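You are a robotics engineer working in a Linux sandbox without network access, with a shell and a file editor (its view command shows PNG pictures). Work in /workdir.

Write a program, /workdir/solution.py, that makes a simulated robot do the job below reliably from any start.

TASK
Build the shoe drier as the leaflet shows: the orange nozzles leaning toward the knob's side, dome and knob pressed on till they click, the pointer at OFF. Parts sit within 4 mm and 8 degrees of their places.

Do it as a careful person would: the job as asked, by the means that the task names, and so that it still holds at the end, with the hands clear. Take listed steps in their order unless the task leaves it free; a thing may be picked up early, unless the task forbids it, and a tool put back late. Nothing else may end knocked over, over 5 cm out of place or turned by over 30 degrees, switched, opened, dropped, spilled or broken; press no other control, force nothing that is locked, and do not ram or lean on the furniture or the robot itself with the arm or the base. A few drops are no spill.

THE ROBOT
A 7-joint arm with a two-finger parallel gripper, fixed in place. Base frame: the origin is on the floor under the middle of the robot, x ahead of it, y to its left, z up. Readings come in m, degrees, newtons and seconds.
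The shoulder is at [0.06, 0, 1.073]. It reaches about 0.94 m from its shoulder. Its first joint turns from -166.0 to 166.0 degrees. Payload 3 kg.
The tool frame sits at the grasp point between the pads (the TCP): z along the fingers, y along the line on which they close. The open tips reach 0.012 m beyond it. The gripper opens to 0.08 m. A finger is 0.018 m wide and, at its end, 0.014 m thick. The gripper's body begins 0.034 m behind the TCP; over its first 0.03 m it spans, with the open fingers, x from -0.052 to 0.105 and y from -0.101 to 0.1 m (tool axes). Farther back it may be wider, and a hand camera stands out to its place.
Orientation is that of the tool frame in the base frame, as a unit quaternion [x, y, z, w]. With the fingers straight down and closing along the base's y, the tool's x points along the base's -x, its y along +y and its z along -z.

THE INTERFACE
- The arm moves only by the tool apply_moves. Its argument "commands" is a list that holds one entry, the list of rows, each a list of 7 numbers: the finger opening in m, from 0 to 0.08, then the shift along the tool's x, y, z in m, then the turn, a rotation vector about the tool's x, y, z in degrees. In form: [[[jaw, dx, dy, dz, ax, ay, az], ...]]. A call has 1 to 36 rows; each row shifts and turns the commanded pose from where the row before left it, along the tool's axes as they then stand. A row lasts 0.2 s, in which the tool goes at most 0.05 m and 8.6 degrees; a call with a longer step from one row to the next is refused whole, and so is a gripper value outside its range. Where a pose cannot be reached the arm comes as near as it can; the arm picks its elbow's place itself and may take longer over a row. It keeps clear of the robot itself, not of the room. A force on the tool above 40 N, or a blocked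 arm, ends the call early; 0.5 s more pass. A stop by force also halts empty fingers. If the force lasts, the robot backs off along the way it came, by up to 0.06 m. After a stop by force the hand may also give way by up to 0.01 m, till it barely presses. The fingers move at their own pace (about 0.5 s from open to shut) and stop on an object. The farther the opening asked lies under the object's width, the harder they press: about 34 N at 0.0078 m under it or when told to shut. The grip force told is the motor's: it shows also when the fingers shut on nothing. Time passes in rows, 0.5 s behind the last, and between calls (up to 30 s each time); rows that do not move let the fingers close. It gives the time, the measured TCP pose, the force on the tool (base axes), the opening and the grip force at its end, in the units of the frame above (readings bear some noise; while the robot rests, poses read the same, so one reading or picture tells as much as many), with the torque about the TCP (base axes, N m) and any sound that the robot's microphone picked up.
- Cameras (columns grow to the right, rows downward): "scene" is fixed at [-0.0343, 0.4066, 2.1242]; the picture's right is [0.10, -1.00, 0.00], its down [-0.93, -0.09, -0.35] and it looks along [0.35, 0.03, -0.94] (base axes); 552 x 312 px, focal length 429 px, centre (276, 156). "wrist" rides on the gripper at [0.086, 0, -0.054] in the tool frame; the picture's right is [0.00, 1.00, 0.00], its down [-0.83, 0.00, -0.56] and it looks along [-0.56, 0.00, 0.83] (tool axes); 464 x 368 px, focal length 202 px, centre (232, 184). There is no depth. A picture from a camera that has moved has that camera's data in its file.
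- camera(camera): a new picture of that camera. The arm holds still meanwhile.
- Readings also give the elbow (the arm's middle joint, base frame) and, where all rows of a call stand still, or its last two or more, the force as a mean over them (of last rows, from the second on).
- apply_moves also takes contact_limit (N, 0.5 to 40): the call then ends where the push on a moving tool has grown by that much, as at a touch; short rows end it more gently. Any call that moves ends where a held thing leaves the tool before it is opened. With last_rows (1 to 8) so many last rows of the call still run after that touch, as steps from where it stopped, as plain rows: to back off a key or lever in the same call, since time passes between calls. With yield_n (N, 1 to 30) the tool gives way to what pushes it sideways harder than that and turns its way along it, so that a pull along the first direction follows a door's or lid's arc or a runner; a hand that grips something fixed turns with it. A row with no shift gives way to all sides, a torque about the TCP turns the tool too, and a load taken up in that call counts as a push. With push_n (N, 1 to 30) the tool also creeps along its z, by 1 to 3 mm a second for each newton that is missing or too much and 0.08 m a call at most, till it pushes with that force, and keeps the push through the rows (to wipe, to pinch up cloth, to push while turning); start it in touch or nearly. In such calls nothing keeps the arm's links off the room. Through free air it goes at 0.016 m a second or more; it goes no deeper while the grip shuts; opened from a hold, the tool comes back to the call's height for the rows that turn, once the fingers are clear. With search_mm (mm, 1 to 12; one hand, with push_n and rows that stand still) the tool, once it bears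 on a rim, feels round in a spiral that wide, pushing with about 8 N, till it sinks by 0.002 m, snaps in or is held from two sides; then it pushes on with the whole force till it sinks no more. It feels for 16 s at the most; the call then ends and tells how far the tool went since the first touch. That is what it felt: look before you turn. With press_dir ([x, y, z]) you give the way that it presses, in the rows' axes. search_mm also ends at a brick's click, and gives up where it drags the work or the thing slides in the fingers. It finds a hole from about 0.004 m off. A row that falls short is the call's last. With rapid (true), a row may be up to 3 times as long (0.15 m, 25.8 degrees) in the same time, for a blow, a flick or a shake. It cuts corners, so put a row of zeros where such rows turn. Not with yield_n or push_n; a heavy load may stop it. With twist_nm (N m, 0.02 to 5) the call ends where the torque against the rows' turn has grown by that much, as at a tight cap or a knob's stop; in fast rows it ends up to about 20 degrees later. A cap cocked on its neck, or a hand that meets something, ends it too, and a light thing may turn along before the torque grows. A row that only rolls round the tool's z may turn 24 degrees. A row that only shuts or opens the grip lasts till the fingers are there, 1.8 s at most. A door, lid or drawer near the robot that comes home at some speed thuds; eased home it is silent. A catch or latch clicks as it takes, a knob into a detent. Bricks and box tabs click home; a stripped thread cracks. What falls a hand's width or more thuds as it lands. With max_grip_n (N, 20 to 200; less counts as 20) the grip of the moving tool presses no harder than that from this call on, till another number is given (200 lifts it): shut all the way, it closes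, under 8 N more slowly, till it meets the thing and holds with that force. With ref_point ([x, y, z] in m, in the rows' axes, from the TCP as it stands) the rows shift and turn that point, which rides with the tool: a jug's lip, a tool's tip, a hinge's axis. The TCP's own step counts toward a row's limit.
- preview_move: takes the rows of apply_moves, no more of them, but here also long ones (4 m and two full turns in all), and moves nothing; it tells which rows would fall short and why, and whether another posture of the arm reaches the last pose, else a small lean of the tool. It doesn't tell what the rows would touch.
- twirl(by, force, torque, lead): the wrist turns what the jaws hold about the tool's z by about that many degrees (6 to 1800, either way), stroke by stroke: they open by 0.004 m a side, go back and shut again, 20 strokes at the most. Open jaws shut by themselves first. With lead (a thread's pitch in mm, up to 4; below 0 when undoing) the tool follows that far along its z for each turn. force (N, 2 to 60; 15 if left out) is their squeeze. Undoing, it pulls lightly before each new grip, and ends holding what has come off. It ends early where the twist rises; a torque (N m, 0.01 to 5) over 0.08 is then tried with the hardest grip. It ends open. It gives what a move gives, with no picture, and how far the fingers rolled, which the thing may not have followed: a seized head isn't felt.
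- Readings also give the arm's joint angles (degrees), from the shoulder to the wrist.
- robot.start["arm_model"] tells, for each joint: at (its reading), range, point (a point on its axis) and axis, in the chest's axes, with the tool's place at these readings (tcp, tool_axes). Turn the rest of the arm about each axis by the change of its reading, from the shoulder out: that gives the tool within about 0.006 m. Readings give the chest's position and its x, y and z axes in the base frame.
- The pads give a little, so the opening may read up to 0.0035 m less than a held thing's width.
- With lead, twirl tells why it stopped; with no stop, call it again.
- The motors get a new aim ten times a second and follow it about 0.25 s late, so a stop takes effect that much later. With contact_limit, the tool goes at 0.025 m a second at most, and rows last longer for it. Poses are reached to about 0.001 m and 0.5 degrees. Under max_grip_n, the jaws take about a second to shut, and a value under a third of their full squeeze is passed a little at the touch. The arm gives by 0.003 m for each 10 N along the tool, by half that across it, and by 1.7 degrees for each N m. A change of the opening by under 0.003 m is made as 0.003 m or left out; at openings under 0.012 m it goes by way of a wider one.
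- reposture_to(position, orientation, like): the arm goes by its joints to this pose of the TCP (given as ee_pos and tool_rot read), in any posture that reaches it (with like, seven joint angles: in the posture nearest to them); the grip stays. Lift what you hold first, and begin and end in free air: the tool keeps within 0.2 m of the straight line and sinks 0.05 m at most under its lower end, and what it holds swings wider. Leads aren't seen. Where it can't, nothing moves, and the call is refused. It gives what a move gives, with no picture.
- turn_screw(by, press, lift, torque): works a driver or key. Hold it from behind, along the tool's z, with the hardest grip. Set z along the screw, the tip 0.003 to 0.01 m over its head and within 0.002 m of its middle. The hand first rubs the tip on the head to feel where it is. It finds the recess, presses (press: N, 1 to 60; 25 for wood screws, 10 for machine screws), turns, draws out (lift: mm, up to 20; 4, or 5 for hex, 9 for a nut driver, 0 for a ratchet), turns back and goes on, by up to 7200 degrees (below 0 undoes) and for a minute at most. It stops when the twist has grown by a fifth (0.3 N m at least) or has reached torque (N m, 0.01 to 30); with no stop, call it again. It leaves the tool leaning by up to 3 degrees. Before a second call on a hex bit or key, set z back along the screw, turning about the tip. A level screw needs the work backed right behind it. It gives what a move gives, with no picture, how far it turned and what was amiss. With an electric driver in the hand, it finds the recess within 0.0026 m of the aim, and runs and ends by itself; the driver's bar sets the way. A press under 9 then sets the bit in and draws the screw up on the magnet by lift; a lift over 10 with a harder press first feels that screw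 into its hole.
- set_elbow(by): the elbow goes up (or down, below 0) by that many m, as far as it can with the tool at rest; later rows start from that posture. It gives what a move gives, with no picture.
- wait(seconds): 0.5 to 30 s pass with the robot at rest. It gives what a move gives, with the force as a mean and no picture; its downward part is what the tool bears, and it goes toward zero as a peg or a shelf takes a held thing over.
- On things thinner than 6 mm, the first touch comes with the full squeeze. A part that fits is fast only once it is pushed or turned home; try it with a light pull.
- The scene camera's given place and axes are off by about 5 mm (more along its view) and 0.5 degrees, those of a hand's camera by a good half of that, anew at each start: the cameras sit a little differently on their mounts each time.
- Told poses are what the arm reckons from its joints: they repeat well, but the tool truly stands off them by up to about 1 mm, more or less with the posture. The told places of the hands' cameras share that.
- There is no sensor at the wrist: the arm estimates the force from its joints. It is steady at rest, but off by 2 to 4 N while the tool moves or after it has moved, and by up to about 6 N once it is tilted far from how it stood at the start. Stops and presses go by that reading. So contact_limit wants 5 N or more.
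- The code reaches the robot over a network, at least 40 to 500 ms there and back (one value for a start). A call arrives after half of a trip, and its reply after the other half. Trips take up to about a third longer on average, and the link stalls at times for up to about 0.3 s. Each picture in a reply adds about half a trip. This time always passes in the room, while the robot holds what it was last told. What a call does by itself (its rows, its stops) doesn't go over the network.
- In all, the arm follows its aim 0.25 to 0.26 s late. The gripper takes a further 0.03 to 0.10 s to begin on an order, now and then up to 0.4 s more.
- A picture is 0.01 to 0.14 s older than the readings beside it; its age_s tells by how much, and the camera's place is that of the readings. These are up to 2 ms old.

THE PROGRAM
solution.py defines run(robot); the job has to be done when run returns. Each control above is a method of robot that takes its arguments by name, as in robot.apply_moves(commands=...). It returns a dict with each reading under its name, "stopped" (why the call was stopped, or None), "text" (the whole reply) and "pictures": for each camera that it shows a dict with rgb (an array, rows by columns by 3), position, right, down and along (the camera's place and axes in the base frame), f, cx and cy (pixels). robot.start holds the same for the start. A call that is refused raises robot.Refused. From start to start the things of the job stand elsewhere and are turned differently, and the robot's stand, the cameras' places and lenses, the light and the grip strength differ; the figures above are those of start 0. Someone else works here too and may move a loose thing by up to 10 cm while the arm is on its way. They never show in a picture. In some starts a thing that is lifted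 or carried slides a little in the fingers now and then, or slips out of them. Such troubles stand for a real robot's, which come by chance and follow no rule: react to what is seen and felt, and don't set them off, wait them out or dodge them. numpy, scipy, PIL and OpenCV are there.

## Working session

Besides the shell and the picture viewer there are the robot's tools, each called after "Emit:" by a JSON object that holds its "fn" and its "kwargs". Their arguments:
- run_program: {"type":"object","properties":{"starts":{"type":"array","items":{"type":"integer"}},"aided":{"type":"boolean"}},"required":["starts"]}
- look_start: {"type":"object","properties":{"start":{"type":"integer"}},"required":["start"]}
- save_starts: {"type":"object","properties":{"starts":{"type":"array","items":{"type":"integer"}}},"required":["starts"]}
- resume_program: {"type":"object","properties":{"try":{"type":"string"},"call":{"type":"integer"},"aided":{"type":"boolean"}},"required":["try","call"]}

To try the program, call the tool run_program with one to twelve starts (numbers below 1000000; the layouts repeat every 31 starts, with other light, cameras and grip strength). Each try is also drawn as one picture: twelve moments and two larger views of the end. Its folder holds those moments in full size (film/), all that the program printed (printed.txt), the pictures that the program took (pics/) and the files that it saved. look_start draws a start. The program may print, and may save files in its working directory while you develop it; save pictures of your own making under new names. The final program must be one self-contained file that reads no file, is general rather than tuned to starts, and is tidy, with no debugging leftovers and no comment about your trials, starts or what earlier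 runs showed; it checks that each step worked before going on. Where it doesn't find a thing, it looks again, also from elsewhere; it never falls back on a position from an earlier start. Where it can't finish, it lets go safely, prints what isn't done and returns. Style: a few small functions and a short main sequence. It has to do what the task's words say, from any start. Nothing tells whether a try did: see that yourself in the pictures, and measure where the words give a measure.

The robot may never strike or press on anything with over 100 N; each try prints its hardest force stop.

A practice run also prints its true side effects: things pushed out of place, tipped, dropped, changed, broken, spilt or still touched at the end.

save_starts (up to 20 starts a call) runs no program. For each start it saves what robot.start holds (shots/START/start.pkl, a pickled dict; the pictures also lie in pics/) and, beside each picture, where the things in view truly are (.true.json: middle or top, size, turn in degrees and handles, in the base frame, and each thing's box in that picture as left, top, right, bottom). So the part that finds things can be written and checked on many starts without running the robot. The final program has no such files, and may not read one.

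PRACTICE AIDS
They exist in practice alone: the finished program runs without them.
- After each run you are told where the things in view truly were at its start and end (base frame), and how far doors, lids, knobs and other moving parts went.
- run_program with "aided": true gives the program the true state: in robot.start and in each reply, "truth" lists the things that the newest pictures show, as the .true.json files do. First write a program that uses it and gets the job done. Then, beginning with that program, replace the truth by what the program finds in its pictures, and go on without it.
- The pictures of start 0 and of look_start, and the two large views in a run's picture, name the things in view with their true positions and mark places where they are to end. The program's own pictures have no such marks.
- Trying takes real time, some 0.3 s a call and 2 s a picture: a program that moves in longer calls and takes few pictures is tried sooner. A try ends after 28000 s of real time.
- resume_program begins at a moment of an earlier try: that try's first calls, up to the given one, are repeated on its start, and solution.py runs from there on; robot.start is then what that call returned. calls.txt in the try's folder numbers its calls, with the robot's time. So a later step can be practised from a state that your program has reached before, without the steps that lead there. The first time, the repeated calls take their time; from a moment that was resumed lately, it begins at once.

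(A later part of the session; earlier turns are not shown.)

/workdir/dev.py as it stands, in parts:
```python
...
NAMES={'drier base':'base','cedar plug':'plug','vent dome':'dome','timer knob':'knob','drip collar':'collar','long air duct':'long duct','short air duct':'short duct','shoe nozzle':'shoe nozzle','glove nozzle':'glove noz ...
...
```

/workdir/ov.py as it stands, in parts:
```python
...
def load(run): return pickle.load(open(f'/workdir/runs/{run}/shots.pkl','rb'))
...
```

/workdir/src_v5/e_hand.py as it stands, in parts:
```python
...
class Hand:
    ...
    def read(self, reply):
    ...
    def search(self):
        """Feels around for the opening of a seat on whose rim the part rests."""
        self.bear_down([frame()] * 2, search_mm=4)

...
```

Emit:
{"fn": "run_program", "kwargs": {"starts": [116,117,118,119,120,121,122,123], "aided": true}}

```text
start 116: the program ran to its end; ended at 1114 s after 416 calls; force stops 0; side effects: none; picture: runs/031_start116/film.png
truly, at the start (base frame, m): drier base middle [0.631, 0.491, 0.779], turned 133.0 degrees; cedar plug middle [0.402, 0.749, 0.755], turned -87.0 degrees; drip collar middle [0.23, 0.526, 0.751], turned -27.0 degrees; long air duct middle [0.353, 0.797, 0.82], turned -30.0 degrees; shoe nozzle middle [0.594, 0.326, 0.771], turned -150.0 degrees; short air duct middle [0.776, 0.318, 0.79], turned -61.0 degrees; glove nozzle middle [0.565, 0.141, 0.775], turned 119.0 degrees; drip collar middle [0.254, 0.706, 0.751], turned 153.0 degrees; long air duct middle [0.478, 0.326, 0.82], turned -59.0 degrees; shoe nozzle middle [0.701, 0.249, 0.771], turned -124.0 degrees; short air duct middle [0.771, 0.206, 0.79], turned -29.0 degrees; glove nozzle middle [0.666,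 0.17, 0.775], turned 74.0 degrees; vent dome middle [0.334, 0.376, 0.758], turned -25.0 degrees; timer knob middle [0.512, 0.364, 0.75], turned -40.0 degrees
truly, at the end (base frame, m): drier base middle [0.631, 0.49, 0.779], turned 132.0 degrees; cedar plug middle [0.435, 0.826, 0.755], turned -84.0 degrees; drip collar middle [0.23, 0.526, 0.751], turned -27.0 degrees; long air duct middle [0.353, 0.797, 0.82], turned -30.0 degrees; shoe nozzle middle [0.725, 0.57, 0.766], turned -163.0 degrees; short air duct middle [0.776, 0.318, 0.79], turned -61.0 degrees; glove nozzle middle [0.565, 0.141, 0.775], turned 119.0 degrees; drip collar middle [0.254, 0.706, 0.751], turned 153.0 degrees; long air duct middle [0.478, 0.326, 0.82], turned -59.0 degrees; shoe nozzle middle [0.701, 0.249, 0.771], turned -124.0 degrees; short air duct middle [0.771, 0.206, 0.79], turned -29.0 degrees; glove nozzle middle [0.666, 0.17, 0.775], turned 74.0 degrees; vent dome middle [0.334, 0.376, 0.758], turned -25.0 degrees; timer knob middle [0.512, 0.364, 0.75], turned -40.0 degrees
Trouble: the plug is not where it was
Trouble: the plug is not rightly between the fingers
Trouble: no plug was found that can be taken
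Trouble: no plug was found that can be taken
Trouble: no plug was found that can be taken
Trouble: no plug was found that can be taken
Trouble: no plug was found that can be taken
Trouble: no plug was found that can be taken
Trouble: no plug was found that can be taken
Trouble: no plug was found that can be taken
Trouble: no plug was found that can be taken
Trouble: no plug was found that can be taken
Not mounted: plug, dome, knob, collar, collar, long duct, long duct, shoe nozzle, shoe nozzle, short duct, short duct, glove nozzle, glove nozzle

start 117: the program ran to its end; ended at 1424 s after 699 calls; force stops 0; side effects: none; picture: runs/031_start117/film.png
truly, at the start (base frame, m): drier base middle [0.551, 0.399, 0.779], turned -47.0 degrees; cedar plug middle [0.374, 0.516, 0.755], turned -50.0 degrees; drip collar middle [0.416, 0.775, 0.751], turned 77.0 degrees; long air duct middle [0.223, 0.488, 0.82], turned 130.0 degrees; shoe nozzle middle [0.712, 0.232, 0.771], turned 129.0 degrees; short air duct middle [0.778, 0.34, 0.79], turned -62.0 degrees; glove nozzle middle [0.679, 0.082, 0.775], turned 22.0 degrees; drip collar middle [0.256, 0.662, 0.751], turned -29.0 degrees; long air duct middle [0.631, 0.536, 0.82], turned -12.0 degrees; shoe nozzle middle [0.811, 0.143, 0.771], turned -77.0 degrees; short air duct middle [0.813, 0.288, 0.79], turned -43.0 degrees; glove nozzle middle [0.842, 0.026, 0.775], turned 104.0 degrees; vent dome middle [0.307, 0.46, 0.758], turned 86.0 degrees; timer knob middle [0.598, 0.146, 0.75], turned -2.0 degrees
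truly, at the end (base frame, m): drier base middle [0.551, 0.398, 0.779], turned -47.0 degrees; drip collar middle [0.617, 0.378, 0.806], turned 131.0 degrees; long air duct middle [0.535, 0.465, 0.875], turned 133.0 degrees; shoe nozzle middle [0.526, 0.457, 0.964], turned -47.0 degrees; glove nozzle middle [0.428, 0.449, 0.912], turned -47.0 degrees; drip collar middle [0.535, 0.466, 0.806], turned -47.0 degrees; long air duct middle [0.617, 0.378, 0.875], turned -47.0 degrees; shoe nozzle middle [0.608, 0.37, 0.964], turned -49.0 degrees; short air duct middle [0.592, 0.273, 0.845], turned 133.0 degrees; glove nozzle middle [0.593, 0.273, 0.912], turned -48.0 degrees; vent dome middle [0.482, 0.396, 0.814], turned 12.0 degrees; timer knob middle [0.543, 0.33, 0.807], turned -46.0 degrees
Trouble: the plug is not where it was
Trouble: the collar slipped out of the fingers
Trouble: the collar slipped out of the fingers
Trouble: the collar slipped out of the fingers
Trouble: the long duct slipped out of the fingers
Trouble: the long duct slipped out of the fingers
Trouble: the long duct is not where it was
Trouble: the short duct slipped out of the fingers
The shoe drier is built.

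start 118: the program ran to its end; ended at 721 s after 408 calls; force stops 0; side effects: none; picture: runs/031_start118/film.png
truly, at the start (base frame, m): drier base middle [0.469, 0.466, 0.779], turned 123.0 degrees; cedar plug middle [0.235, 0.614, 0.755], turned 146.0 degrees; drip collar middle [0.281, 0.791, 0.751], turned -27.0 degrees; long air duct middle [0.444, 0.809, 0.82], turned 44.0 degrees; shoe nozzle middle [0.629, 0.267, 0.771], turned -127.0 degrees; short air duct middle [0.698, 0.384, 0.79], turned -33.0 degrees; glove nozzle middle [0.415, 0.207, 0.775], turned -71.0 degrees; drip collar middle [0.135, 0.694, 0.751], turned -164.0 degrees; long air duct middle [0.154, 0.542, 0.82], turned -98.0 degrees; shoe nozzle middle [0.657, 0.152, 0.771], turned 48.0 degrees; short air duct middle [0.755, 0.231, 0.79], turned -42.0 degrees; glove nozzle middle [0.513, 0.207, 0.775], turned -168.0 degrees; vent dome middle [0.213, 0.487, 0.758], turned -33.0 degrees; timer knob middle [0.342, 0.309, 0.75], turned -74.0 degrees
truly, at the end (base frame, m): drier base middle [0.469, 0.466, 0.779], turned 123.0 degrees; drip collar middle [0.407, 0.498, 0.806], turned -57.0 degrees; long air duct middle [0.407, 0.497, 0.875], turned 123.0 degrees; shoe nozzle middle [0.417, 0.503, 0.964], turned 123.0 degrees; short air duct middle [0.581, 0.396, 0.845], turned -56.0 degrees; glove nozzle middle [0.449, 0.596, 0.912], turned -57.0 degrees; drip collar middle [0.474, 0.397, 0.806], turned 123.0 degrees; long air duct middle [0.473, 0.397, 0.875], turned -56.0 degrees; shoe nozzle middle [0.483, 0.403, 0.964], turned 123.0 degrees; short air duct middle [0.449, 0.596, 0.845], turned -57.0 degrees; glove nozzle middle [0.58, 0.396, 0.912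], turned -56.0 degrees; vent dome middle [0.537, 0.457, 0.814], turned -5.0 degrees
Trouble: the knob is not where it was
The shoe drier is built.

start 119: the program ran to its end; ended at 684 s after 362 calls; force stops 0; side effects: none; picture: runs/031_start119/film.png
truly, at the start (base frame, m): drier base middle [0.451, 0.408, 0.779], turned -45.0 degrees; cedar plug middle [0.279, 0.393, 0.755], turned -11.0 degrees; drip collar middle [0.148, 0.622, 0.751], turned -82.0 degrees; long air duct middle [0.648, 0.424, 0.82], turned -28.0 degrees; shoe nozzle middle [0.642, 0.245, 0.771], turned -131.0 degrees; short air duct middle [0.654, 0.299, 0.79], turned -31.0 degrees; glove nozzle middle [0.479, 0.165, 0.775], turned 143.0 degrees; drip collar middle [0.247, 0.524, 0.751], turned -150.0 degrees; long air duct middle [0.373, 0.635, 0.82], turned 11.0 degrees; shoe nozzle middle [0.631, 0.103, 0.771], turned 57.0 degrees; short air duct middle [0.632, 0.186, 0.79], turned -13.0 degrees; glove nozzle middle [0.583, 0.164, 0.775], turned -40.0 degrees; vent dome middle [0.114, 0.486, 0.758], turned 48.0 degrees; timer knob middle [0.35, 0.277, 0.75], turned 93.0 degrees
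truly, at the end (base frame, m): drier base middle [0.45, 0.407, 0.779], turned -45.0 degrees; drip collar middle [0.431, 0.474, 0.806], turned 135.0 degrees; long air duct middle [0.517, 0.389, 0.875], turned -44.0 degrees; shoe nozzle middle [0.508, 0.381, 0.964], turned -45.0 degrees; short air duct middle [0.496, 0.284, 0.845], turned -45.0 degrees; glove nozzle middle [0.496, 0.283, 0.912], turned -45.0 degrees; drip collar middle [0.517, 0.389, 0.806], turned 135.0 degrees; long air duct middle [0.432, 0.473, 0.875], turned -45.0 degrees; shoe nozzle middle [0.423, 0.465, 0.964], turned -46.0 degrees; short air duct middle [0.326, 0.453, 0.845], turned -45.0 degrees; glove nozzle middle [0.326, 0.453, 0.912], turned 134.0 degrees; vent dome middle [0.381, 0.402, 0.814], turned 153.0 degrees; timer knob middle [0.445, 0.339, 0.807], turned -44.0 degrees
The shoe drier is built.

start 120: the program ran to its end; ended at 851 s after 462 calls; force stops 0; side effects: none; picture: runs/031_start120/film.png
truly, at the start (base frame, m): drier base middle [0.561, 0.381, 0.779], turned -44.0 degrees; cedar plug middle [0.529, 0.165, 0.755], turned -124.0 degrees; drip collar middle [0.407, 0.552, 0.751], turned -117.0 degrees; long air duct middle [0.698, 0.49, 0.82], turned 25.0 degrees; shoe nozzle middle [0.683, 0.228, 0.771], turned -66.0 degrees; short air duct middle [0.778, 0.254, 0.79], turned -58.0 degrees; glove nozzle middle [0.638, 0.164, 0.775], turned -19.0 degrees; drip collar middle [0.31, 0.72, 0.751], turned 137.0 degrees; long air duct middle [0.422, 0.715, 0.82], turned -120.0 degrees; shoe nozzle middle [0.788, 0.179, 0.771], turned 119.0 degrees; short air duct middle [0.896, 0.317, 0.79], turned -41.0 degrees; glove nozzle middle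 [0.68, 0.054, 0.775], turned 139.0 degrees; vent dome middle [0.309, 0.47, 0.758], turned -125.0 degrees; timer knob middle [0.412, 0.339, 0.75], turned 55.0 degrees
truly, at the end (base frame, m): drier base middle [0.561, 0.381, 0.779], turned -44.0 degrees; drip collar middle [0.628, 0.363, 0.806], turned 136.0 degrees; long air duct middle [0.541, 0.447, 0.875], turned 136.0 degrees; shoe nozzle middle [0.619, 0.355, 0.964], turned -45.0 degrees; glove nozzle middle [0.436, 0.425, 0.912], turned -44.0 degrees; drip collar middle [0.541, 0.447, 0.806], turned -44.0 degrees; long air duct middle [0.627, 0.363, 0.875], turned -45.0 degrees; shoe nozzle middle [0.533, 0.438, 0.964], turned -44.0 degrees; short air duct middle [0.436, 0.425, 0.845], turned 136.0 degrees; glove nozzle middle [0.609, 0.258, 0.912], turned -45.0 degrees; vent dome middle [0.492, 0.375, 0.814], turned -22.0 degrees; timer knob middle [0.557, 0.312, 0.807], turned -45.0 degrees
Trouble: no collar was found that can be taken
Trouble: the long duct is not where it was
The shoe drier is built.

start 121: the program ran to its end; ended at 687 s after 354 calls; force stops 0; side effects: none; picture: runs/031_start121/film.png
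truly, at the start (base frame, m): drier base middle [0.667, -0.131, 0.779], turned -1.0 degrees; cedar plug middle [0.519, 0.099, 0.755], turned 149.0 degrees; drip collar middle [0.68, 0.152, 0.751], turned -121.0 degrees; long air duct middle [0.471, 0.19, 0.82], turned 0.0 degrees; shoe nozzle middle [0.491, -0.287, 0.771], turned -28.0 degrees; short air duct middle [0.75, -0.313, 0.79], turned -100.0 degrees; glove nozzle middle [0.444, -0.39, 0.775], turned 84.0 degrees; drip collar middle [0.558, 0.359, 0.751], turned -129.0 degrees; long air duct middle [0.884, 0.167, 0.82], turned 122.0 degrees; shoe nozzle middle [0.534, -0.377, 0.771], turned 77.0 degrees; short air duct middle [0.793, -0.346, 0.79], turned -118.0 degrees; glove nozzle middle [0.487, -0.476, 0.775], turned -43.0 degrees; vent dome middle [0.537, 0.008, 0.758], turned -95.0 degrees; timer knob middle [0.427, -0.153, 0.75], turned -66.0 degrees
truly, at the end (base frame, m): drier base middle [0.667, -0.131, 0.779], turned -1.0 degrees; drip collar middle [0.608, -0.096, 0.806], turned -1.0 degrees; long air duct middle [0.607, -0.096, 0.875], turned -1.0 degrees; shoe nozzle middle [0.727, -0.11, 0.964], turned -1.0 degrees; short air duct middle [0.547, -0.184, 0.845], turned 179.0 degrees; glove nozzle middle [0.787, -0.187, 0.912], turned -1.0 degrees; drip collar middle [0.728, -0.097, 0.806], turned 179.0 degrees; long air duct middle [0.728, -0.097, 0.875], turned 179.0 degrees; shoe nozzle middle [0.607, -0.108, 0.964], turned -1.0 degrees; glove nozzle middle [0.547, -0.184, 0.912], turned 180.0 degrees; vent dome middle [0.622, -0.182, 0.814], turned -165.0 degrees; timer knob middle [0.712, -0.183, 0.807], turned 0.0 degrees
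The shoe drier is built.

start 122: the program ran to its end; ended at 1374 s after 532 calls; force stops 0; side effects: none; picture: runs/031_start122/film.png
truly, at the start (base frame, m): drier base middle [0.457, 0.477, 0.779], turned -39.0 degrees; cedar plug middle [0.557, 0.635, 0.755], turned 99.0 degrees; drip collar middle [0.215, 0.586, 0.751], turned 9.0 degrees; long air duct middle [0.501, 0.683, 0.82], turned -180.0 degrees; shoe nozzle middle [0.655, 0.269, 0.771], turned 172.0 degrees; short air duct middle [0.766, 0.386, 0.79], turned -23.0 degrees; glove nozzle middle [0.611, 0.205, 0.775], turned 166.0 degrees; drip collar middle [0.09, 0.693, 0.751], turned -108.0 degrees; long air duct middle [0.453, 0.831, 0.82], turned 169.0 degrees; shoe nozzle middle [0.682, 0.091, 0.771], turned 106.0 degrees; short air duct middle [0.769, 0.264, 0.79], turned -85.0 degrees; glove nozzle middle [0.552, 0.097, 0.775], turned 170.0 degrees; vent dome middle [0.368, 0.341, 0.758], turned -121.0 degrees; timer knob middle [0.483, 0.235, 0.75], turned 14.0 degrees
truly, at the end (base frame, m): drier base middle [0.456, 0.476, 0.779], turned -39.0 degrees; drip collar middle [0.431, 0.541, 0.806], turned 142.0 degrees; long air duct middle [0.431, 0.54, 0.875], turned 141.0 degrees; shoe nozzle middle [0.655, 0.269, 0.771], turned 172.0 degrees; short air duct middle [0.766, 0.386, 0.79], turned -23.0 degrees; glove nozzle middle [0.611, 0.205, 0.775], turned 166.0 degrees; drip collar middle [0.525, 0.465, 0.806], turned 141.0 degrees; long air duct middle [0.453, 0.831, 0.82], turned 169.0 degrees; shoe nozzle middle [0.682, 0.091, 0.771], turned 106.0 degrees; short air duct middle [0.769, 0.264, 0.79], turned -85.0 degrees; glove nozzle middle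 [0.552, 0.097, 0.775], turned 170.0 degrees; vent dome middle [0.389, 0.464, 0.814], turned 155.0 degrees; timer knob middle [0.459, 0.408, 0.807], turned -37.0 degrees
Trouble: the long duct is not where it was
Trouble: no long duct was found that can be taken
Trouble: the long duct is not where it was
Trouble: no long duct was found that can be taken
Trouble: the long duct is not where it was
Trouble: no long duct was found that can be taken
Trouble: the long duct is not where it was
Trouble: no long duct was found that can be taken
Trouble: the long duct is not where it was
Trouble: no long duct was found that can be taken
Trouble: the long duct is not where it was
Trouble: no long duct was found that can be taken
Not mounted: long duct, shoe nozzle, shoe nozzle, short duct, short duct, glove nozzle, glove nozzle

start 123: the program ran to its end; ended at 1092 s after 581 calls; force stops 0; side effects: none; picture: runs/031_start123/film.png
truly, at the start (base frame, m): drier base middle [0.371, 0.349, 0.779], turned -47.0 degrees; cedar plug middle [0.199, 0.545, 0.755], turned -128.0 degrees; drip collar middle [0.594, 0.479, 0.751], turned -126.0 degrees; long air duct middle [0.41, 0.648, 0.82], turned -50.0 degrees; shoe nozzle middle [0.585, 0.195, 0.771], turned 36.0 degrees; short air duct middle [0.644, 0.397, 0.79], turned -42.0 degrees; glove nozzle middle [0.487, 0.141, 0.775], turned 98.0 degrees; drip collar middle [0.217, 0.728, 0.751], turned 142.0 degrees; long air duct middle [0.146, 0.582, 0.82], turned 145.0 degrees; shoe nozzle middle [0.644, 0.135, 0.771], turned -122.0 degrees; short air duct middle [0.647, 0.218, 0.79], turned -30.0 degrees; glove nozzle middle [0.547, 0.043, 0.775], turned 121.0 degrees; vent dome middle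 [0.159, 0.458, 0.758], turned 173.0 degrees; timer knob middle [0.427, 0.096, 0.75], turned -6.0 degrees
truly, at the end (base frame, m): drier base middle [0.371, 0.348, 0.779], turned -47.0 degrees; drip collar middle [0.437, 0.327, 0.806], turned -46.0 degrees; long air duct middle [0.355, 0.416, 0.875], turned 133.0 degrees; shoe nozzle middle [0.428, 0.319, 0.964], turned -46.0 degrees; short air duct middle [0.412, 0.223, 0.845], turned 133.0 degrees; glove nozzle middle [0.412, 0.223, 0.912], turned -47.0 degrees; drip collar middle [0.355, 0.416, 0.806], turned -47.0 degrees; long air duct middle [0.437, 0.327, 0.875], turned -47.0 degrees; shoe nozzle middle [0.347, 0.408, 0.964], turned -47.0 degrees; short air duct middle [0.248, 0.399, 0.845], turned -47.0 degrees; glove nozzle middle [0.248, 0.399, 0.912], turned 133.0 degrees; vent dome middle [0.302, 0.346, 0.814], turned 18.0 degrees; timer knob middle [0.363, 0.28, 0.807], turned -46.0 degrees
Trouble: the plug slipped out of the fingers
Trouble: the plug is not where it was
Trouble: the shoe nozzle slipped out of the fingers
Trouble: the shoe nozzle is not where it was
The shoe drier is built.
```

```bash
cd /workdir && python lg.py 031 14 | cut -c1-220
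```

```text
== 031_start116 aside: 
  [38] TRUTH cedar plug [0.435, 0.826, 0.755] -84.0 tilt 0 d0.084
  [41] !! inspect the plug is not where it was
  [109] plug grip d[9.5, 3.7, -11.1] r[5.0, -16.0, 0.3] a0.32 MULTI
  [110] plug #79 app t186.5 [700.4, 492.5, 863.9] F[0.2, -0.8, 2.6] w0.0353 {'contact_limit': 7}     ['out of reach, approached as far as the arm can: row 4 (row 4: the arm is stretched; short by 0.005 m and 3.0 degrees)
  [112] TRUTH shoe nozzle [0.718, 0.499, 0.863] 113.0 tilt 8 d0.017 held
  [115] plug #81 app t188.8 [700.6, 492.6, 864.2] F[0.1, -0.9, 2.5] w0.0353 {'contact_limit': 7}     ['out of reach, approached as far as the arm can: row 1 (row 1: the arm is stretched; short by 0.004 m and 3.0 degrees)
  [119] plug #83 app t191.1 [700.6, 492.6, 864.2] F[0.1, -0.9, 2.5] w0.0353 {'contact_limit': 7}     ['out of reach, approached as far as the arm can: row 1 (row 1: the arm is stretched; short by 0.004 m and 3.0 degrees)
  [123] plug #85 app t193.3 [698.9, 491.9, 863.0] F[-0.7, -1.1, 2.3] w0.0353 {'contact_limit': 7}     ['out of reach, approached as far as the arm can: row 1 (row 1: the arm is stretched; short by 0.004 m and 3.0 degrees
  [128] plug > wriggle
  [129] plug #89 app t208.0 [690.4, 487.1, 839.1] F[-0.7, 3.5, 6.1] w0.0353 {'push_n': 9}     ['out of reach, approached as far as the arm can: row 13 (row 13: the arm is stretched; short by 0.0 m and 0.0 degrees)']
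  [136] TRUTH shoe nozzle [0.725, 0.57, 0.766] -163.0 tilt 143 d0.120
  [139] plug = sits False d[-3.2, 0.4, 2.6] r[3.6, -6.4, -0.3]
  [142] !! mount the plug is not rightly between the fingers
  [183] !! next_move no plug was found that can be taken
  low: 40:settle plug 0.01, 81:fit plug 0.38, 109:grip 0.32, 114:grip 0.32, 118:grip 0.34, 122:grip 0.35, 138:fit plug 0.01, 176:fit plug 0.04, 177:fit plug 0.38, 178:fit plug 0.36
== 031_start117 aside: long duct
  [37] TRUTH cedar plug [0.297, 0.552, 0.755] -46.0 tilt 0 d0.085
  [39] !! inspect the plug is not where it was
  [226] !! take the collar slipped out of the fingers
  [282] collar #180 rep t365.3 [432.8, 563.6, 892.8] F[12.3, -6.8, 2.8] w0.0  thud the held thing left the tool; the commanded pose is now the measured one [57.6, 33.6, -0.7, 97.6, -0.4, 48.5, 6.8]
  [283] !! mount the collar slipped out of the fingers
  [292] TRUTH drip collar [0.413, 0.583, 0.751] -39.0 tilt 0 d0.176
  [382] !! mount the collar slipped out of the fingers
  [484] long duct #308 rep t610.2 [313.0, 502.9, 997.2] F[3.8, -1.3, -1.1] w0.0  thud the held thing left the tool; the commanded pose is now the measured one [61.1, 7.4, 2.3, 120.5, -0.2, 52.6, -103.6]
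  [485] !! mount the long duct slipped out of the fingers
  [495] TRUTH long air duct [0.186, 0.481, 0.753] -154.0 tilt 90 d0.077
  [532] long duct = approach True strain 16.8 lean 40 w 0.0340 FALLEN
  [542] !! take the long duct slipped out of the fingers
  [552] TRUTH long air duct [0.188, 0.485, 0.753] -152.0 tilt 90 d0.004
  [590] long duct = approach True strain 16.9 lean 40 w 0.0341 FALLEN
  low: 38:settle plug 0.01, 623:settle long duct 0.31
== 031_start118 aside: long duct
  [161] TRUTH timer knob [0.381, 0.233, 0.75] -76.0 tilt 0 d0.085
  [163] !! inspect the knob is not where it was
  [776] end 720.6 real 789 cpu 111 None
  low: 36:fit plug 0.39, 37:fit plug 0.41, 38:fit plug 0.35, 40:fit plug 0.41, 42:fit plug 0.41, 48:fit collar 0.30, 49:fit collar 0.28, 50:fit collar 0.31, 51:fit collar 0.30, 52:fit collar 0.24
== 031_start119 aside: short duct
  [576] glove nozzle > wriggle
  [677] end 684.1 real 697 cpu 60 None
  low: 35:fit plug 0.30, 36:fit plug 0.28, 37:fit plug 0.34, 38:fit plug 0.37
== 031_start120 aside: knob,short duct
  [262] !! next_move no collar was found that can be taken
  [447] !! inspect the long duct is not where it was
  [602] shoe nozzle > wriggle
  [604] shoe nozzle = insert False clicked False d[0.4, 0.6, 19.6] r[-0.2, 0.0, 0.0]
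  [886] end 851.2 real 1005 cpu 173 None
  low: 47:fit collar 0.25, 48:fit collar 0.23, 49:fit collar 0.25, 50:fit collar 0.27, 306:fit collar 0.22, 307:fit collar 0.22, 308:fit collar 0.23, 309:fit collar 0.23, 310:fit collar 0.20, 311:fit collar 0.20
== 031_start121 aside: 
  [412] shoe nozzle > wriggle
  [414] shoe nozzle = insert False clicked False d[0.5, -0.6, 19.1] r[-0.2, -0.1, -0.3]
  [556] glove nozzle > wriggle
  [655] end 686.6 real 718 cpu 46 None
== 031_start122 aside: 
  [301] collar grip d[-0.2, -0.9, -3.2] r[-0.0, -0.1, 0.3] a0.50 MULTI
  [325] !! inspect the long duct is not where it was
  [432] !! next_move no long duct was found that can be taken
  [520] !! inspect the long duct is not where it was
  [584] !! next_move no long duct was found that can be taken
  [672] !! inspect the long duct is not where it was
  [754] !! next_move no long duct was found that can be taken
  [840] !! inspect the long duct is not where it was
  [902] !! next_move no long duct was found that can be taken
  [988] !! inspect the long duct is not where it was
  [1051] !! next_move no long duct was found that can be taken
  [1137] !! inspect the long duct is not where it was
  [1199] !! next_move no long duct was found that can be taken
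  [1205] end 1373.6 real 1533 cpu 648 None
  low: 42:fit plug 0.40, 44:fit plug 0.40, 45:fit long duct 0.26, 46:fit long duct 0.27, 47:fit long duct 0.27, 48:fit long duct 0.29, 49:fit long duct 0.28, 50:fit long duct 0.34, 51:fit long duct 0.33, 52:fit long duct
== 031_start123 aside: long duct,plug,shoe nozzle,shoe nozzle
  [50] !! take the plug slipped out of the fingers
  [60] TRUTH cedar plug [0.161, 0.535, 0.758] -75.0 tilt 90 d0.039
  [129] plug = approach True strain 8.4 lean 35 w 0.0359 FALLEN
  [144] TRUTH cedar plug [0.149, 0.609, 0.807] 104.0 tilt 150 d0.090 held
  [152] TRUTH cedar plug [0.168, 0.6, 0.755] 118.0 tilt 180 d0.056 held
  [155] !! inspect the plug is not where it was
  [218] TRUTH cedar plug [0.301, 0.348, 0.865] -137.0 tilt 179 d0.248 held
  [225] TRUTH cedar plug [0.302, 0.347, 0.827] -138.0 tilt 180 d0.038 held
  [236] TRUTH cedar plug [0.303, 0.347, 0.811] -137.0 tilt 180 d0.016 held
  [280] TRUTH cedar plug [0.302, 0.346, 0.811] -137.0 tilt 180 d0.001 held
  [521] shoe nozzle #307 app t539.2 [652.3, 127.9, 1030.3] F[-0.8, -0.7, -2.0] w0.0  thud stopped in row 8: the held thing left the tool; the commanded pose is now the measured one
  [522] !! mount the shoe nozzle slipped out of the fingers
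  [531] TRUTH shoe nozzle [0.823, 0.023, 0.766] -132.0 tilt 143 d0.211
  [575] shoe nozzle = approach True strain 27.5 lean -29 w 0.0328 FALLEN
  low: 154:settle plug 0.20, 604:settle shoe nozzle 0.37
```

```bash
cd /workdir && grep -v "fit \|shot" runs/031_start116/log.txt | sed -n 1,110p | cut -c1-420 | grep -v "^   #.* rep \|^   #.* app " | head -60
```

```text
> survey 
   #1 scene
  = survey base [631.0, 490.4, 740.0] y132.6 t0.0; leaflet [753.6, 729.5, 741.8] y-50.0 t0.0; shoe nozzle [600.5, 315.3, 740.3] y-148.8 t0.0; shoe nozzle [711.2, 241.9, 740.0] y-123.7 t0.0; glove nozzle [565.1, 139.4, 740.0] y118.1 t0.0; glove nozzle [666.4, 169.2, 740.2] y74.7 t0.0; plug [402.5, 747.8, 739.9] y15.0 t0.0; long duct [353.3, 796.4, 740.5] y151.0 t0.0; long duct [478.4, 325.4, 740.2] y121.5 t0.0; collar
> next_move 
> approach plug
 > inspect plug
  TRUTH cedar plug [0.435, 0.826, 0.755] -84.0 tilt 0 d0.084 
  TRUTH foam insoles box [0.454, 1.048, 0.795] -37.0 tilt 0 d9.000 
     settle plug a0.01 d[1.2, 0.6, -0.0] r[-0.0, 0.0, 0.4]
  !! inspect the plug is not where it was
  !! approach the plug is not where it was
> back_off 
> survey 
  = survey base [631.1, 490.3, 740.0] y132.6 t0.0; leaflet [752.9, 729.6, 742.4] y-50.0 t0.1; shoe nozzle [711.5, 241.9, 740.1] y-123.5 t0.0; shoe nozzle [600.3, 315.4, 740.4] y-149.2 t0.0; glove nozzle [666.7, 169.2, 740.2] y74.8 t0.0; glove nozzle [565.1, 139.7, 740.1] y118.2 t0.0; plug [602.0, 312.4, 742.2] y-3.7 t0.0; long duct [353.1, 796.3, 740.4] y151.1 t0.0; long duct [478.6, 325.4, 740.0] y121.0 t0.0; collar
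> next_move 
> approach plug
 > inspect plug
  = approach True strain 2.2 lean 9 w 0.0350
> take plug
 > inspect plug
> mount plug
 > line_up plug
     grip d[9.5, 3.7, -11.1] r[5.0, -16.0, 0.3] a0.32 MULTI
  TRUTH shoe nozzle [0.718, 0.499, 0.863] 113.0 tilt 8 d0.017 held
     grip d[0.8, 0.1, -0.0] r[0.7, -0.0, -0.3] a0.32 
     grip d[-0.2, 0.0, -0.0] r[0.6, 0.2, 0.6] a0.34 
     grip d[-0.1, 0.1, -0.1] r[0.5, 0.2, 0.1] a0.35 
 > insert plug
  > wriggle 
  = insert True clicked False d[-3.2, 0.3, 2.6] r[3.5, -6.3, -0.3]
 > sits plug
  TRUTH shoe nozzle [0.725, 0.57, 0.766] -163.0 tilt 143 d0.120 
  = sits False d[-3.2, 0.4, 2.6] r[3.6, -6.4, -0.3]
  !! mount the plug is not rightly between the fingers
> back_off 
> survey 
```

```bash
cd /workdir && ls runs/031_start122 && ls shots/0 shots/0/pics && python - <<'E'
import json,glob,numpy as np,re,pickle
rows={}
for d in glob.glob('shots/*'):
    s=int(d.split('/')[-1]); T=[]
    for f in glob.glob(d+'/pics/*scene*.true.json'):
        T=json.load(open(f))
    if isinstance(T,dict): T=T.get('things',T)
    rows[s]=T
print(rows[0][:2])
E
```

```text
calls.txt
film
film.png
log.txt
pics
printed.txt
shots.pkl
solution.py
shots/0:
pics
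start.pkl

shots/0/pics:
000_scene.json
000_scene.png
000_scene.true.json
000_wrist.json
000_wrist.png
000_wrist.true.json
[{'name': 'drier base', 'centre': [0.561, 0.499, 0.779], 'size': [0.3, 0.18, 0.079], 'yaw': -134.0, 'tilt': 0, 'foot_top_z': [0.74, 0.819], 'box': [218, 85, 313, 181]}, {'name': 'cedar plug', 'centre': [0.579, 0.34, 0.755], 'size': [0.035, 0.035, 0.031], 'yaw': 134.0, 'tilt': 0, 'foot_top_z': [0.74, 0.771], 'box': [306, 126, 316, 139]}]
```

```bash
cd /workdir && cat dev.py t_free.py t_slips.py t_find2.py t_plan2.py x_slip.py
```

```text
import pickle,glob,re,numpy as np,cv2,json,sys
NAMES={'drier base':'base','cedar plug':'plug','vent dome':'dome','timer knob':'knob','drip collar':'collar','long air duct':'long duct','short air duct':'short duct','shoe nozzle':'shoe nozzle','glove nozzle':'glove nozzle','shoe drier leaflet':'leaflet'}
import types
def build(parts=None):
    src=''.join(open(f).read() for f in sorted(glob.glob('/workdir/src/[a-z]_*.py')) if parts is None or f.split('/')[-1][0] in parts)
    open('/workdir/built.py','w').write(src)
    m=types.ModuleType('built'); sys.modules['built']=m; exec(compile(src,'/workdir/built.py','exec'),m.__dict__); return m
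def surveys():
    d={int(re.findall(r'start(\d+)',f)[0]):f for f in glob.glob('/workdir/runs/01[12]_start*/shots.pkl')}
    return dict(sorted(d.items(),key=lambda kv:kv[0]%31))
def true_things(m,shots):
    out=[]
    for s in shots:
        for t in s['truth'] or []:
            if t['name'] not in NAMES: continue
            k=NAMES[t['name']]; T=m.upright(*t['centre'][:2],t['foot_top_z'][0],t['yaw'])
            if k=='shoe nozzle': T=T@m.frame((0,.012,0))
            if not any(o.kind==k and np.linalg.norm(o.pose[:2,3]-T[:2,3])<.01 for o in out): out.append(m.Thing(k,T))
    return out
def tile(ims,cols,out='/workdir/v/a.png'):
    ims=list(ims)
    while len(ims)%cols: ims.append(ims[0]*0)
    cv2.imwrite(out,np.vstack([np.hstack(ims[i:i+cols]) for i in range(0,len(ims),cols)])[...,::-1])
"""t_free.py RUN[:first] : free search for each tilted/raised part"""
from t_find2 import *
import os
rg=np.random.default_rng
def many(V,k,known):
    for seed in range(3):
        np.random.default_rng=lambda s: rg(seed)
        for l,sc,x in m.find_tumbled(V,k,known): yield sc,x
def one(arg):
    run,_,first=arg.partition(':'); S=load(run); S=S[int(first):][:9] if first else S[-9:]
    f=f'v/free_{arg}.pkl'; tr=truths(S)
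    if not os.path.exists(f):
        job,V,tr=survey(S); pickle.dump(([(t.kind,t.pose) for t in job.things],V[0].camera.offset,V[0].camera.table_colour),open(f,'wb'))
    T,off,col=pickle.load(open(f,'rb')); T=[m.Thing(*t) for t in T]; cam=m.Camera(); cam.offset=off; cam.table_colour=col
    V=[m.View(dict(c,rgb=cv2.imdecode(c['rgb'],1)),cam,c['tool'],c['w']) for c in S]; out=[arg]; done=set()
    for t in tr:
        k=NAMES[t['name']]
        if k in('base','leaflet') or (t['tilt']<5 and t['foot_top_z'][0]<.745) or t['centre'][2]<.7: continue
        if KINDS and k not in KINDS: continue
        known=[x for x in T if x.kind in('base','leaflet') or np.linalg.norm(x.middle-t['centre'])>.03 and any(NAMES[o['name']]==x.kind and np.linalg.norm(x.middle-o['centre'])<.01 for o in tr)]
        t0=time.time(); res=[]
        for sc,x in many(V,k,known):
            res.append(f'[a{sc:.2f} d{np.linalg.norm(x.middle-t["centre"])*1000:.0f} t{np.degrees(np.arccos(np.clip(x.pose[2,2],-1,1))):.0f}]')
        out.append(f'  {k:12s} tilt {t["tilt"]} z{t["centre"][2]} {time.time()-t0:.0f}s '+' '.join(res))
    return '\n'.join(out)
KINDS=[k.replace('_',' ') for k in os.environ.get('K','').split()]
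if __name__=='__main__':
    import multiprocessing as mp
    with mp.Pool(2) as p:
        for l in p.imap(one,sys.argv[1:]): print(l,flush=True)
import glob,re,numpy as np
rows=[]; n=0
for f in sorted(glob.glob('/workdir/runs/0*/log.txt')):
    L=open(f).read().split('\n'); n+=len(L)>400
    for i,l in enumerate(L):
        m=re.search(r'!! (\w+) the (.*) slipped',l)
        if m and not L[i-1].strip().startswith('!!'):
            p=np.array(eval(re.search(r't[\d.]+ (\[.*?\])',L[i-1])[1]))/1000
            tr=[x for x in L[i:i+45] if 'TRUTH' in x and m[2].split()[-1] in x and m[2].split()[0] in x]
            q=np.array(eval(re.search(r'(\[.*?\])',tr[0])[1])) if tr else p*np.nan
            tilt=re.search(r'tilt (\d+)',tr[0])[1] if tr else '-'
            r=lambda v:np.hypot(v[0]-.06,v[1])
            rows.append((m[2],p[2],f"{f.split('/')[-2]:14} {m[2]:13} {m[1]:9} {L[i-1].split()[1]} z{p[2]:.2f} r{r(p):.2f} -> r{r(q):.2f} z{q[2]:.3f} d{np.linalg.norm((q-p)[:2]):.2f} tilt {tilt}"))
print(n,'runs'); print('\n'.join(r[2] for r in sorted(rows)))
"""t_find2.py RUN[:first] ... : the survey's finder on saved shots"""
from ov import *
import time
def truths(S):
    seen=[]
    for s in S:
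        for t in s['truth'] or []:
            if t['name'] in NAMES and not any(t['name']==o['name'] and np.linalg.norm(np.subtract(t['centre'],o['centre']))<.004 for o in seen): seen.append(t)
    return seen
def survey(S,seats=(),fresh=True):
    cam=m.Camera(); V=[]
    for c in S:
        c=dict(c)
        if c['rgb'].ndim<3: c['rgb']=cv2.imdecode(c['rgb'],1)
        V.append(m.View(c,cam,c['tool'],c['w']))
    if not fresh: cam.offset=S[-1]['offset']
    tr=truths(S); place=np.array([t for t in tr if t['name']=='drier base'][0]['centre'])
    job=m.Job.__new__(m.Job); job.things=m.assembly(m.frame(place-(0,0,.039)),seats)
    def look(place):
        cam.table_colour=m.table_colour(V,m.table_grid(place,.3,.01)); return V
    job.look_around=look; job.area=None; job.survey(); return job,V,tr
def one(arg):
    run,_,first=arg.partition(':'); S=load(run); S=S[int(first):][:9] if first else S[-9:]
    t0=time.time(); job,V,tr=survey(S); out=[f'{arg} t{time.time()-t0:.0f}']; left=list(job.things)
    for t in tr:
        k=NAMES[t['name']]; c=[x for x in left if x.kind==k]
        b=min(c,key=lambda x:np.linalg.norm(x.middle-t['centre']),default=None)
        d=np.linalg.norm(b.middle-t['centre']) if b else 9
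        if d<.03:
            left.remove(b); tilt=np.degrees(np.arccos(np.clip(b.pose[2,2],-1,1)))
            if k not in('leaflet','base'):
                a=m.agreement(b,m.best_views(V,b.middle,5),job.things)
                if d>.004 or abs(tilt-t['tilt']%180)>4 or t['tilt']>3 or a<.6: out.append(f'   {k} d{d*1000:.1f} tilt {tilt:.0f}/{t["tilt"]} a{a:.2f}'+(' BAD' if d>.004 or abs(tilt-t['tilt']%180)>4 else ''))
        else: out.append(f'   MISSED {k} {t["centre"]} tilt {t["tilt"]}')
    for x in left: out.append(f'   FALSE {x.kind} {np.round(x.middle,3)} tilt {np.degrees(np.arccos(np.clip(x.pose[2,2],-1,1))):.0f} a{m.agreement(x,m.best_views(V,x.middle,5),job.things):.2f}')
    pickle.dump([(t.kind,t.pose) for t in job.things],open(f'/workdir/v/{run}.pkl','wb'))
    return '\n'.join(out)
if __name__=='__main__':
    import multiprocessing as mp
    with mp.Pool(2) as p:
        for l in p.imap(one,sys.argv[1:]): print(l,flush=True)
from dev import *
import time
from util import truth
m=build('abcdef')
def layout(l):
    T=[]
    for st in (l,l+31,l+62):
        try: T.append({'truth':truth(st)})
        except Exception: pass
    for st,f in surveys().items():
        if st%31==l: T+=pickle.load(open(f,'rb'))
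    T=true_things(m,T); T.sort(key=lambda t:t.kind!='base'); return T
def bare_of(T):
    grid=m.table_grid(T[0].pose[:3,3],.7,.016); among=m.Delaunay(np.vstack([t.corners[:,:2] for t in T]))
    return grid[(among.find_simplex(grid[...,:2])>=0)&(abs(m.reach_of(grid)-.57)<.16)&(abs(m.bearing_of(grid))<110)]
class FakeHand(m.Hand):
    def __init__(s): s.pose=m.tool_pose(np.array([.387,.1375,1.1]),0); s.part=None; s.width=s.opening=.05; s.notes=''
    def move(s,g): s.pose=g
    def swing(s,f,g): s.pose=g
    def go(s,g,T):
        try: s.travel(g,T)
        except m.Trouble: s.notes+=' NOWAY'+('c' if s.part else 'e'); s.pose=g
def play(T,line):
    job=m.Job.__new__(m.Job); job.things=T; job.bare=bare_of(T); job.clearings=0; job.looked_ahead=False; h=FakeHand()
    def tl(mv): 
        l=np.degrees(np.arcsin((mv.part.pose@mv.take)[2,0])); return f'{mv.strain:.0f}'+(f'/{l:.0f}' if abs(l)>12 else '')
    for _ in range(40):
        if not m.empty_seats(T): break
        try: mv=job.next_move()
        except m.Trouble as e: return line+' TROUBLE '+str(e)
        p=mv.part
        if not mv.seat: line+=f' [{"F " if p.fallen else ""}{p.kind} {tl(mv)} w{mv.width*1000:.0f}]'
        elif mv.strain>3: line+=f' {p.kind}:{tl(mv)}'
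        h.width=h.opening=mv.opening; h.go(m.raised(p.pose@mv.take,m.HOVER),T)
        h.hold(p,m.raised(p.pose,m.HOVER)); h.width=mv.width; h.opening=0
        h.go(m.raised(mv.goal@mv.leave,.055 if mv.seat else m.HOVER),T); h.part=None
        p.pose,p.seat=mv.goal,mv.seat
        if not p.fallen and not p.seat: p.pose=m.upright(*p.pose[:2,3],m.TABLE,m.yaw_of(p.pose))
        line+=h.notes; h.notes=''
    for sh in (0,8,-8,20,-20):
        for pose in m.survey_poses(T[0].middle,sh,1.08): h.go(pose,T)
    h.go(FakeHand().pose,T)
    return line+h.notes
def one(l):
    t0=time.time(); T=layout(l)
    return play(T,f'{l} n{len(T)}')+f' t{time.time()-t0:.0f}'
if __name__=='__main__':
    import multiprocessing as mp
    with mp.Pool(2) as p:
        for l in p.imap(one,[int(a) for a in sys.argv[1:]] or range(31)): print(l,flush=True)

# forced drops: the fingers open at a chosen point of the carry
_mount = Job.mount
PLAN = {}
def _dropping_mount(self, move):
    hand = self.hand
    if not PLAN:
        rng = PLAN['rng'] = np.random.default_rng(int(abs(self.base.pose[0, 3]) * 1e7) + SEED)
        PLAN['seats'] = set(rng.choice(len(SEATS), DROPS, replace=False, p=np.array(WEIGHTS) / sum(WEIGHTS)).tolist())
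    rng, n = PLAN['rng'], SEATS.index(move.seat)
    if n in PLAN['seats']:
        PLAN['seats'].discard(n)
        goal = self.tool_for(self.base.pose @ move.seat.place, move, 0.055)
        back = (hand.pose[:3, 3] - goal[:3, 3]) * (1, 1, 0); d = min(np.linalg.norm(back), rng.uniform(0, BACK))
        try: hand.travel(frame(unit(back) * d + UP * rng.uniform(0, 0.02)) @ goal, self.things)
        except Trouble: hand.travel(goal, self.things)
        say('DROP', move.part.kind, n, 'back %.3f' % d); hand.release(move.opening)
        raise Trouble('forced drop of the ' + move.part.kind)
    return _mount(self, move)
Job.mount = _dropping_mount
SEED, DROPS, BACK = 0, 3, 0.12
WEIGHTS = [0.3, 3, 2, 1, 1, 1, 1, 1, 1, 1, 1, 1, 1]
```

```bash
cd /workdir && cat > t_reach.py <<'E'
import glob,pickle,re,numpy as np,json
from dev import NAMES
from collections import defaultdict
by=defaultdict(list); moved=[]
seen=set()
for f in sorted(glob.glob('runs/0*/shots.pkl')):
    s=int(re.search(r'start(\d+)',f)[1])
    if s in seen: continue
    try: S=pickle.load(open(f,'rb'))
    except Exception: continue
    if len(S)<9 or not S[0].get('truth'): continue
    seen.add(s); T={}
    for c in S[:9]:
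        for t in c['truth'] or []: T[(t['name'],round(t['centre'][0],2),round(t['centre'][1],2))]=t
    r=lambda t:np.hypot(t['centre'][0]-.06,t['centre'][1])
    L=sorted([(r(t),NAMES[t['name']]) for t in T.values() if t['name'] in NAMES and NAMES[t['name']] not in('leaflet','base')],reverse=True)
    b=[t for t in T.values() if t['name']=='drier base']
    by[s%31].append((s,b[0]['centre'][:2] if b else None,b[0]['yaw'] if b else None,[(round(a,3),k) for a,k in L[:2]]))
for l in sorted(by):
    for x in by[l]: print(l,*x)
E
python t_reach.py
```

```text
0 31 [0.561, 0.499] -134.0 [(np.float64(0.857), 'short duct'), (np.float64(0.789), 'collar')]
0 0 [0.561, 0.499] -134.0 [(np.float64(0.857), 'short duct'), (np.float64(0.789), 'collar')]
0 93 [0.561, 0.499] -134.0 [(np.float64(0.857), 'short duct'), (np.float64(0.789), 'collar')]
1 1 [0.547, 0.499] 106.0 [(np.float64(0.892), 'short duct'), (np.float64(0.828), 'long duct')]
1 94 [0.547, 0.499] 106.0 [(np.float64(0.892), 'short duct'), (np.float64(0.827), 'long duct')]
2 33 [0.493, 0.55] 57.0 [(np.float64(0.874), 'collar'), (np.float64(0.823), 'short duct')]
2 2 [0.493, 0.55] 57.0 [(np.float64(0.874), 'collar'), (np.float64(0.823), 'short duct')]
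2 95 [0.493, 0.55] 57.0 [(np.float64(0.874), 'collar'), (np.float64(0.823), 'short duct')]
3 3 [0.452, 0.515] 130.0 [(np.float64(0.881), 'long duct'), (np.float64(0.855), 'short duct')]
3 96 [0.452, 0.515] 130.0 [(np.float64(0.881), 'long duct'), (np.float64(0.855), 'short duct')]
4 35 [0.456, 0.499] -134.0 [(np.float64(0.897), 'long duct'), (np.float64(0.766), 'collar')]
4 4 [0.456, 0.499] -134.0 [(np.float64(0.897), 'long duct'), (np.float64(0.767), 'collar')]
4 97 [0.456, 0.499] -134.0 [(np.float64(0.897), 'long duct'), (np.float64(0.766), 'collar')]
5 5 [0.204, 0.603] 0.0 [(np.float64(0.899), 'short duct'), (np.float64(0.841), 'long duct')]
5 98 [0.204, 0.603] 0.0 [(np.float64(0.9), 'short duct'), (np.float64(0.841), 'long duct')]
6 6 [0.594, 0.447] 33.0 [(np.float64(0.845), 'short duct'), (np.float64(0.831), 'long duct')]
6 99 [0.594, 0.447] 33.0 [(np.float64(0.845), 'short duct'), (np.float64(0.831), 'long duct')]
7 38 [0.474, 0.423] -38.0 [(np.float64(0.774), 'long duct'), (np.float64(0.772), 'short duct')]
7 7 [0.474, 0.423] -38.0 [(np.float64(0.774), 'long duct'), (np.float64(0.772), 'short duct')]
7 100 [0.474, 0.423] -38.0 [(np.float64(0.774), 'long duct'), (np.float64(0.772), 'short duct')]
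8 8 [0.477, 0.448] -34.0 [(np.float64(0.862), 'long duct'), (np.float64(0.764), 'short duct')]
8 101 [0.477, 0.448] -34.0 [(np.float64(0.862), 'long duct'), (np.float64(0.764), 'short duct')]
9 9 [0.428, 0.435] -37.0 [(np.float64(0.803), 'shoe nozzle'), (np.float64(0.799), 'collar')]
9 102 [0.428, 0.436] -37.0 [(np.float64(0.803), 'shoe nozzle'), (np.float64(0.799), 'collar')]
10 41 [0.502, 0.481] 116.0 [(np.float64(0.794), 'long duct'), (np.float64(0.777), 'short duct')]
10 10 [0.502, 0.481] 116.0 [(np.float64(0.793), 'long duct'), (np.float64(0.777), 'short duct')]
10 103 [0.502, 0.481] 116.0 [(np.float64(0.793), 'long duct'), (np.float64(0.777), 'short duct')]
11 11 [0.534, 0.385] -44.0 [(np.float64(0.856), 'long duct'), (np.float64(0.795), 'collar')]
11 104 [0.534, 0.385] -44.0 [(np.float64(0.856), 'long duct'), (np.float64(0.795), 'collar')]
12 12 [0.496, 0.525] -44.0 [(np.float64(0.878), 'collar'), (np.float64(0.807), 'short duct')]
12 105 [0.496, 0.525] -44.0 [(np.float64(0.878), 'collar'), (np.float64(0.807), 'short duct')]
13 13 [0.553, 0.526] 33.0 [(np.float64(0.85), 'long duct'), (np.float64(0.802), 'collar')]
13 106 [0.553, 0.526] 33.0 [(np.float64(0.85), 'long duct'), (np.float64(0.802), 'collar')]
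14 14 [0.447, 0.503] -44.0 [(np.float64(0.848), 'long duct'), (np.float64(0.836), 'collar')]
14 107 [0.447, 0.503] -44.0 [(np.float64(0.848), 'long duct'), (np.float64(0.837), 'collar')]
15 15 [0.234, 0.574] -3.0 [(np.float64(0.828), 'short duct'), (np.float64(0.804), 'short duct')]
15 108 [0.234, 0.574] -3.0 [(np.float64(0.828), 'short duct'), (np.float64(0.804), 'short duct')]
16 16 [0.32, 0.506] 132.0 [(np.float64(0.844), 'long duct'), (np.float64(0.808), 'collar')]
16 109 [0.32, 0.506] 132.0 [(np.float64(0.845), 'long duct'), (np.float64(0.808), 'collar')]
17 17 [0.387, 0.516] -48.0 [(np.float64(0.823), 'long duct'), (np.float64(0.774), 'collar')]
17 110 [0.387, 0.516] -48.0 [(np.float64(0.823), 'long duct'), (np.float64(0.774), 'collar')]
18 18 [0.388, 0.493] -45.0 [(np.float64(0.861), 'long duct'), (np.float64(0.811), 'collar')]
18 111 [0.388, 0.493] -45.0 [(np.float64(0.861), 'long duct'), (np.float64(0.811), 'collar')]
19 19 [0.518, 0.493] 136.0 [(np.float64(0.819), 'long duct'), (np.float64(0.807), 'short duct')]
19 112 [0.518, 0.493] 136.0 [(np.float64(0.819), 'long duct'), (np.float64(0.807), 'short duct')]
20 20 [0.503, 0.441] 37.0 [(np.float64(0.808), 'long duct'), (np.float64(0.785), 'long duct')]
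20 113 [0.503, 0.441] 37.0 [(np.float64(0.808), 'long duct'), (np.float64(0.785), 'long duct')]
21 21 [0.456, 0.431] -142.0 [(np.float64(0.764), 'long duct'), (np.float64(0.749), 'short duct')]
21 114 [0.456, 0.431] -142.0 [(np.float64(0.764), 'long duct'), (np.float64(0.749), 'short duct')]
22 22 [0.535, 0.398] -138.0 [(np.float64(0.824), 'long duct'), (np.float64(0.801), 'short duct')]
22 115 [0.535, 0.398] -138.0 [(np.float64(0.824), 'long duct'), (np.float64(0.801), 'short duct')]
23 23 [0.631, 0.491] 133.0 [(np.float64(0.849), 'long duct'), (np.float64(0.823), 'plug')]
23 116 [0.631, 0.491] 133.0 [(np.float64(0.849), 'long duct'), (np.float64(0.823), 'plug')]
24 24 [0.551, 0.399] -47.0 [(np.float64(0.853), 'collar'), (np.float64(0.806), 'short duct')]
24 117 [0.551, 0.399] -47.0 [(np.float64(0.853), 'collar'), (np.float64(0.806), 'short duct')]
25 25 [0.469, 0.466] 123.0 [(np.float64(0.896), 'long duct'), (np.float64(0.821), 'collar')]
25 118 [0.469, 0.466] 123.0 [(np.float64(0.896), 'long duct'), (np.float64(0.821), 'collar')]
26 26 [0.45, 0.408] -45.0 [(np.float64(0.725), 'long duct'), (np.float64(0.708), 'long duct')]
26 119 [0.451, 0.408] -45.0 [(np.float64(0.725), 'long duct'), (np.float64(0.708), 'long duct')]
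27 27 [0.561, 0.381] -44.0 [(np.float64(0.894), 'short duct'), (np.float64(0.804), 'long duct')]
27 120 [0.561, 0.381] -44.0 [(np.float64(0.894), 'short duct'), (np.float64(0.804), 'long duct')]
28 28 [0.667, -0.131] -1.0 [(np.float64(0.841), 'long duct'), (np.float64(0.811), 'short duct')]
28 121 [0.667, -0.131] -1.0 [(np.float64(0.841), 'long duct'), (np.float64(0.811), 'short duct')]
29 29 [0.457, 0.477] -39.0 [(np.float64(0.919), 'long duct'), (np.float64(0.814), 'long duct')]
29 122 [0.457, 0.477] -39.0 [(np.float64(0.919), 'long duct'), (np.float64(0.813), 'long duct')]
30 30 [0.371, 0.349] -47.0 [(np.float64(0.745), 'collar'), (np.float64(0.736), 'long duct')]
30 123 [0.371, 0.349] -47.0 [(np.float64(0.745), 'collar'), (np.float64(0.736), 'long duct')]
```

```bash
cd /workdir && python - <<'E'
import glob,re,numpy as np
for f in sorted(glob.glob('runs/0[123]*/log.txt')):
    L=open(f).read().split('\n')
    for i,l in enumerate(L):
        if 'TRUTH' in l and re.search(r'tilt 0 d0\.0(7|8|9)\d $',l) and '> inspect' in ' '.join(L[max(0,i-4):i]):
            p=eval(re.search(r'(\[.*?\])',l)[1]); print(f.split('/')[1],l.strip()[:80],'r%.3f'%np.hypot(p[0]-.06,p[1]))
E
```

```text
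017_start11 TRUTH cedar plug [0.387, 0.624, 0.755] 102.0 tilt 0 d0.076 r0.704
020_start10 TRUTH vent dome [0.316, 0.507, 0.758] 60.0 tilt 0 d0.092 r0.568
020_start16 TRUTH vent dome [0.064, 0.428, 0.758] 109.0 tilt 0 d0.089 r0.428
022_start28 TRUTH drip collar [0.688, 0.076, 0.751] -121.0 tilt 0 d0.076 r0.633
025_start103 TRUTH vent dome [0.14, 0.48, 0.758] 60.0 tilt 0 d0.098 r0.487
030_start110 TRUTH cedar plug [0.186, 0.516, 0.755] 34.0 tilt 0 d0.078 r0.531
031_start116 TRUTH cedar plug [0.435, 0.826, 0.755] -84.0 tilt 0 d0.084 r0.907
031_start117 TRUTH cedar plug [0.297, 0.552, 0.755] -46.0 tilt 0 d0.085 r0.601
031_start118 TRUTH timer knob [0.381, 0.233, 0.75] -76.0 tilt 0 d0.085 r0.397
```

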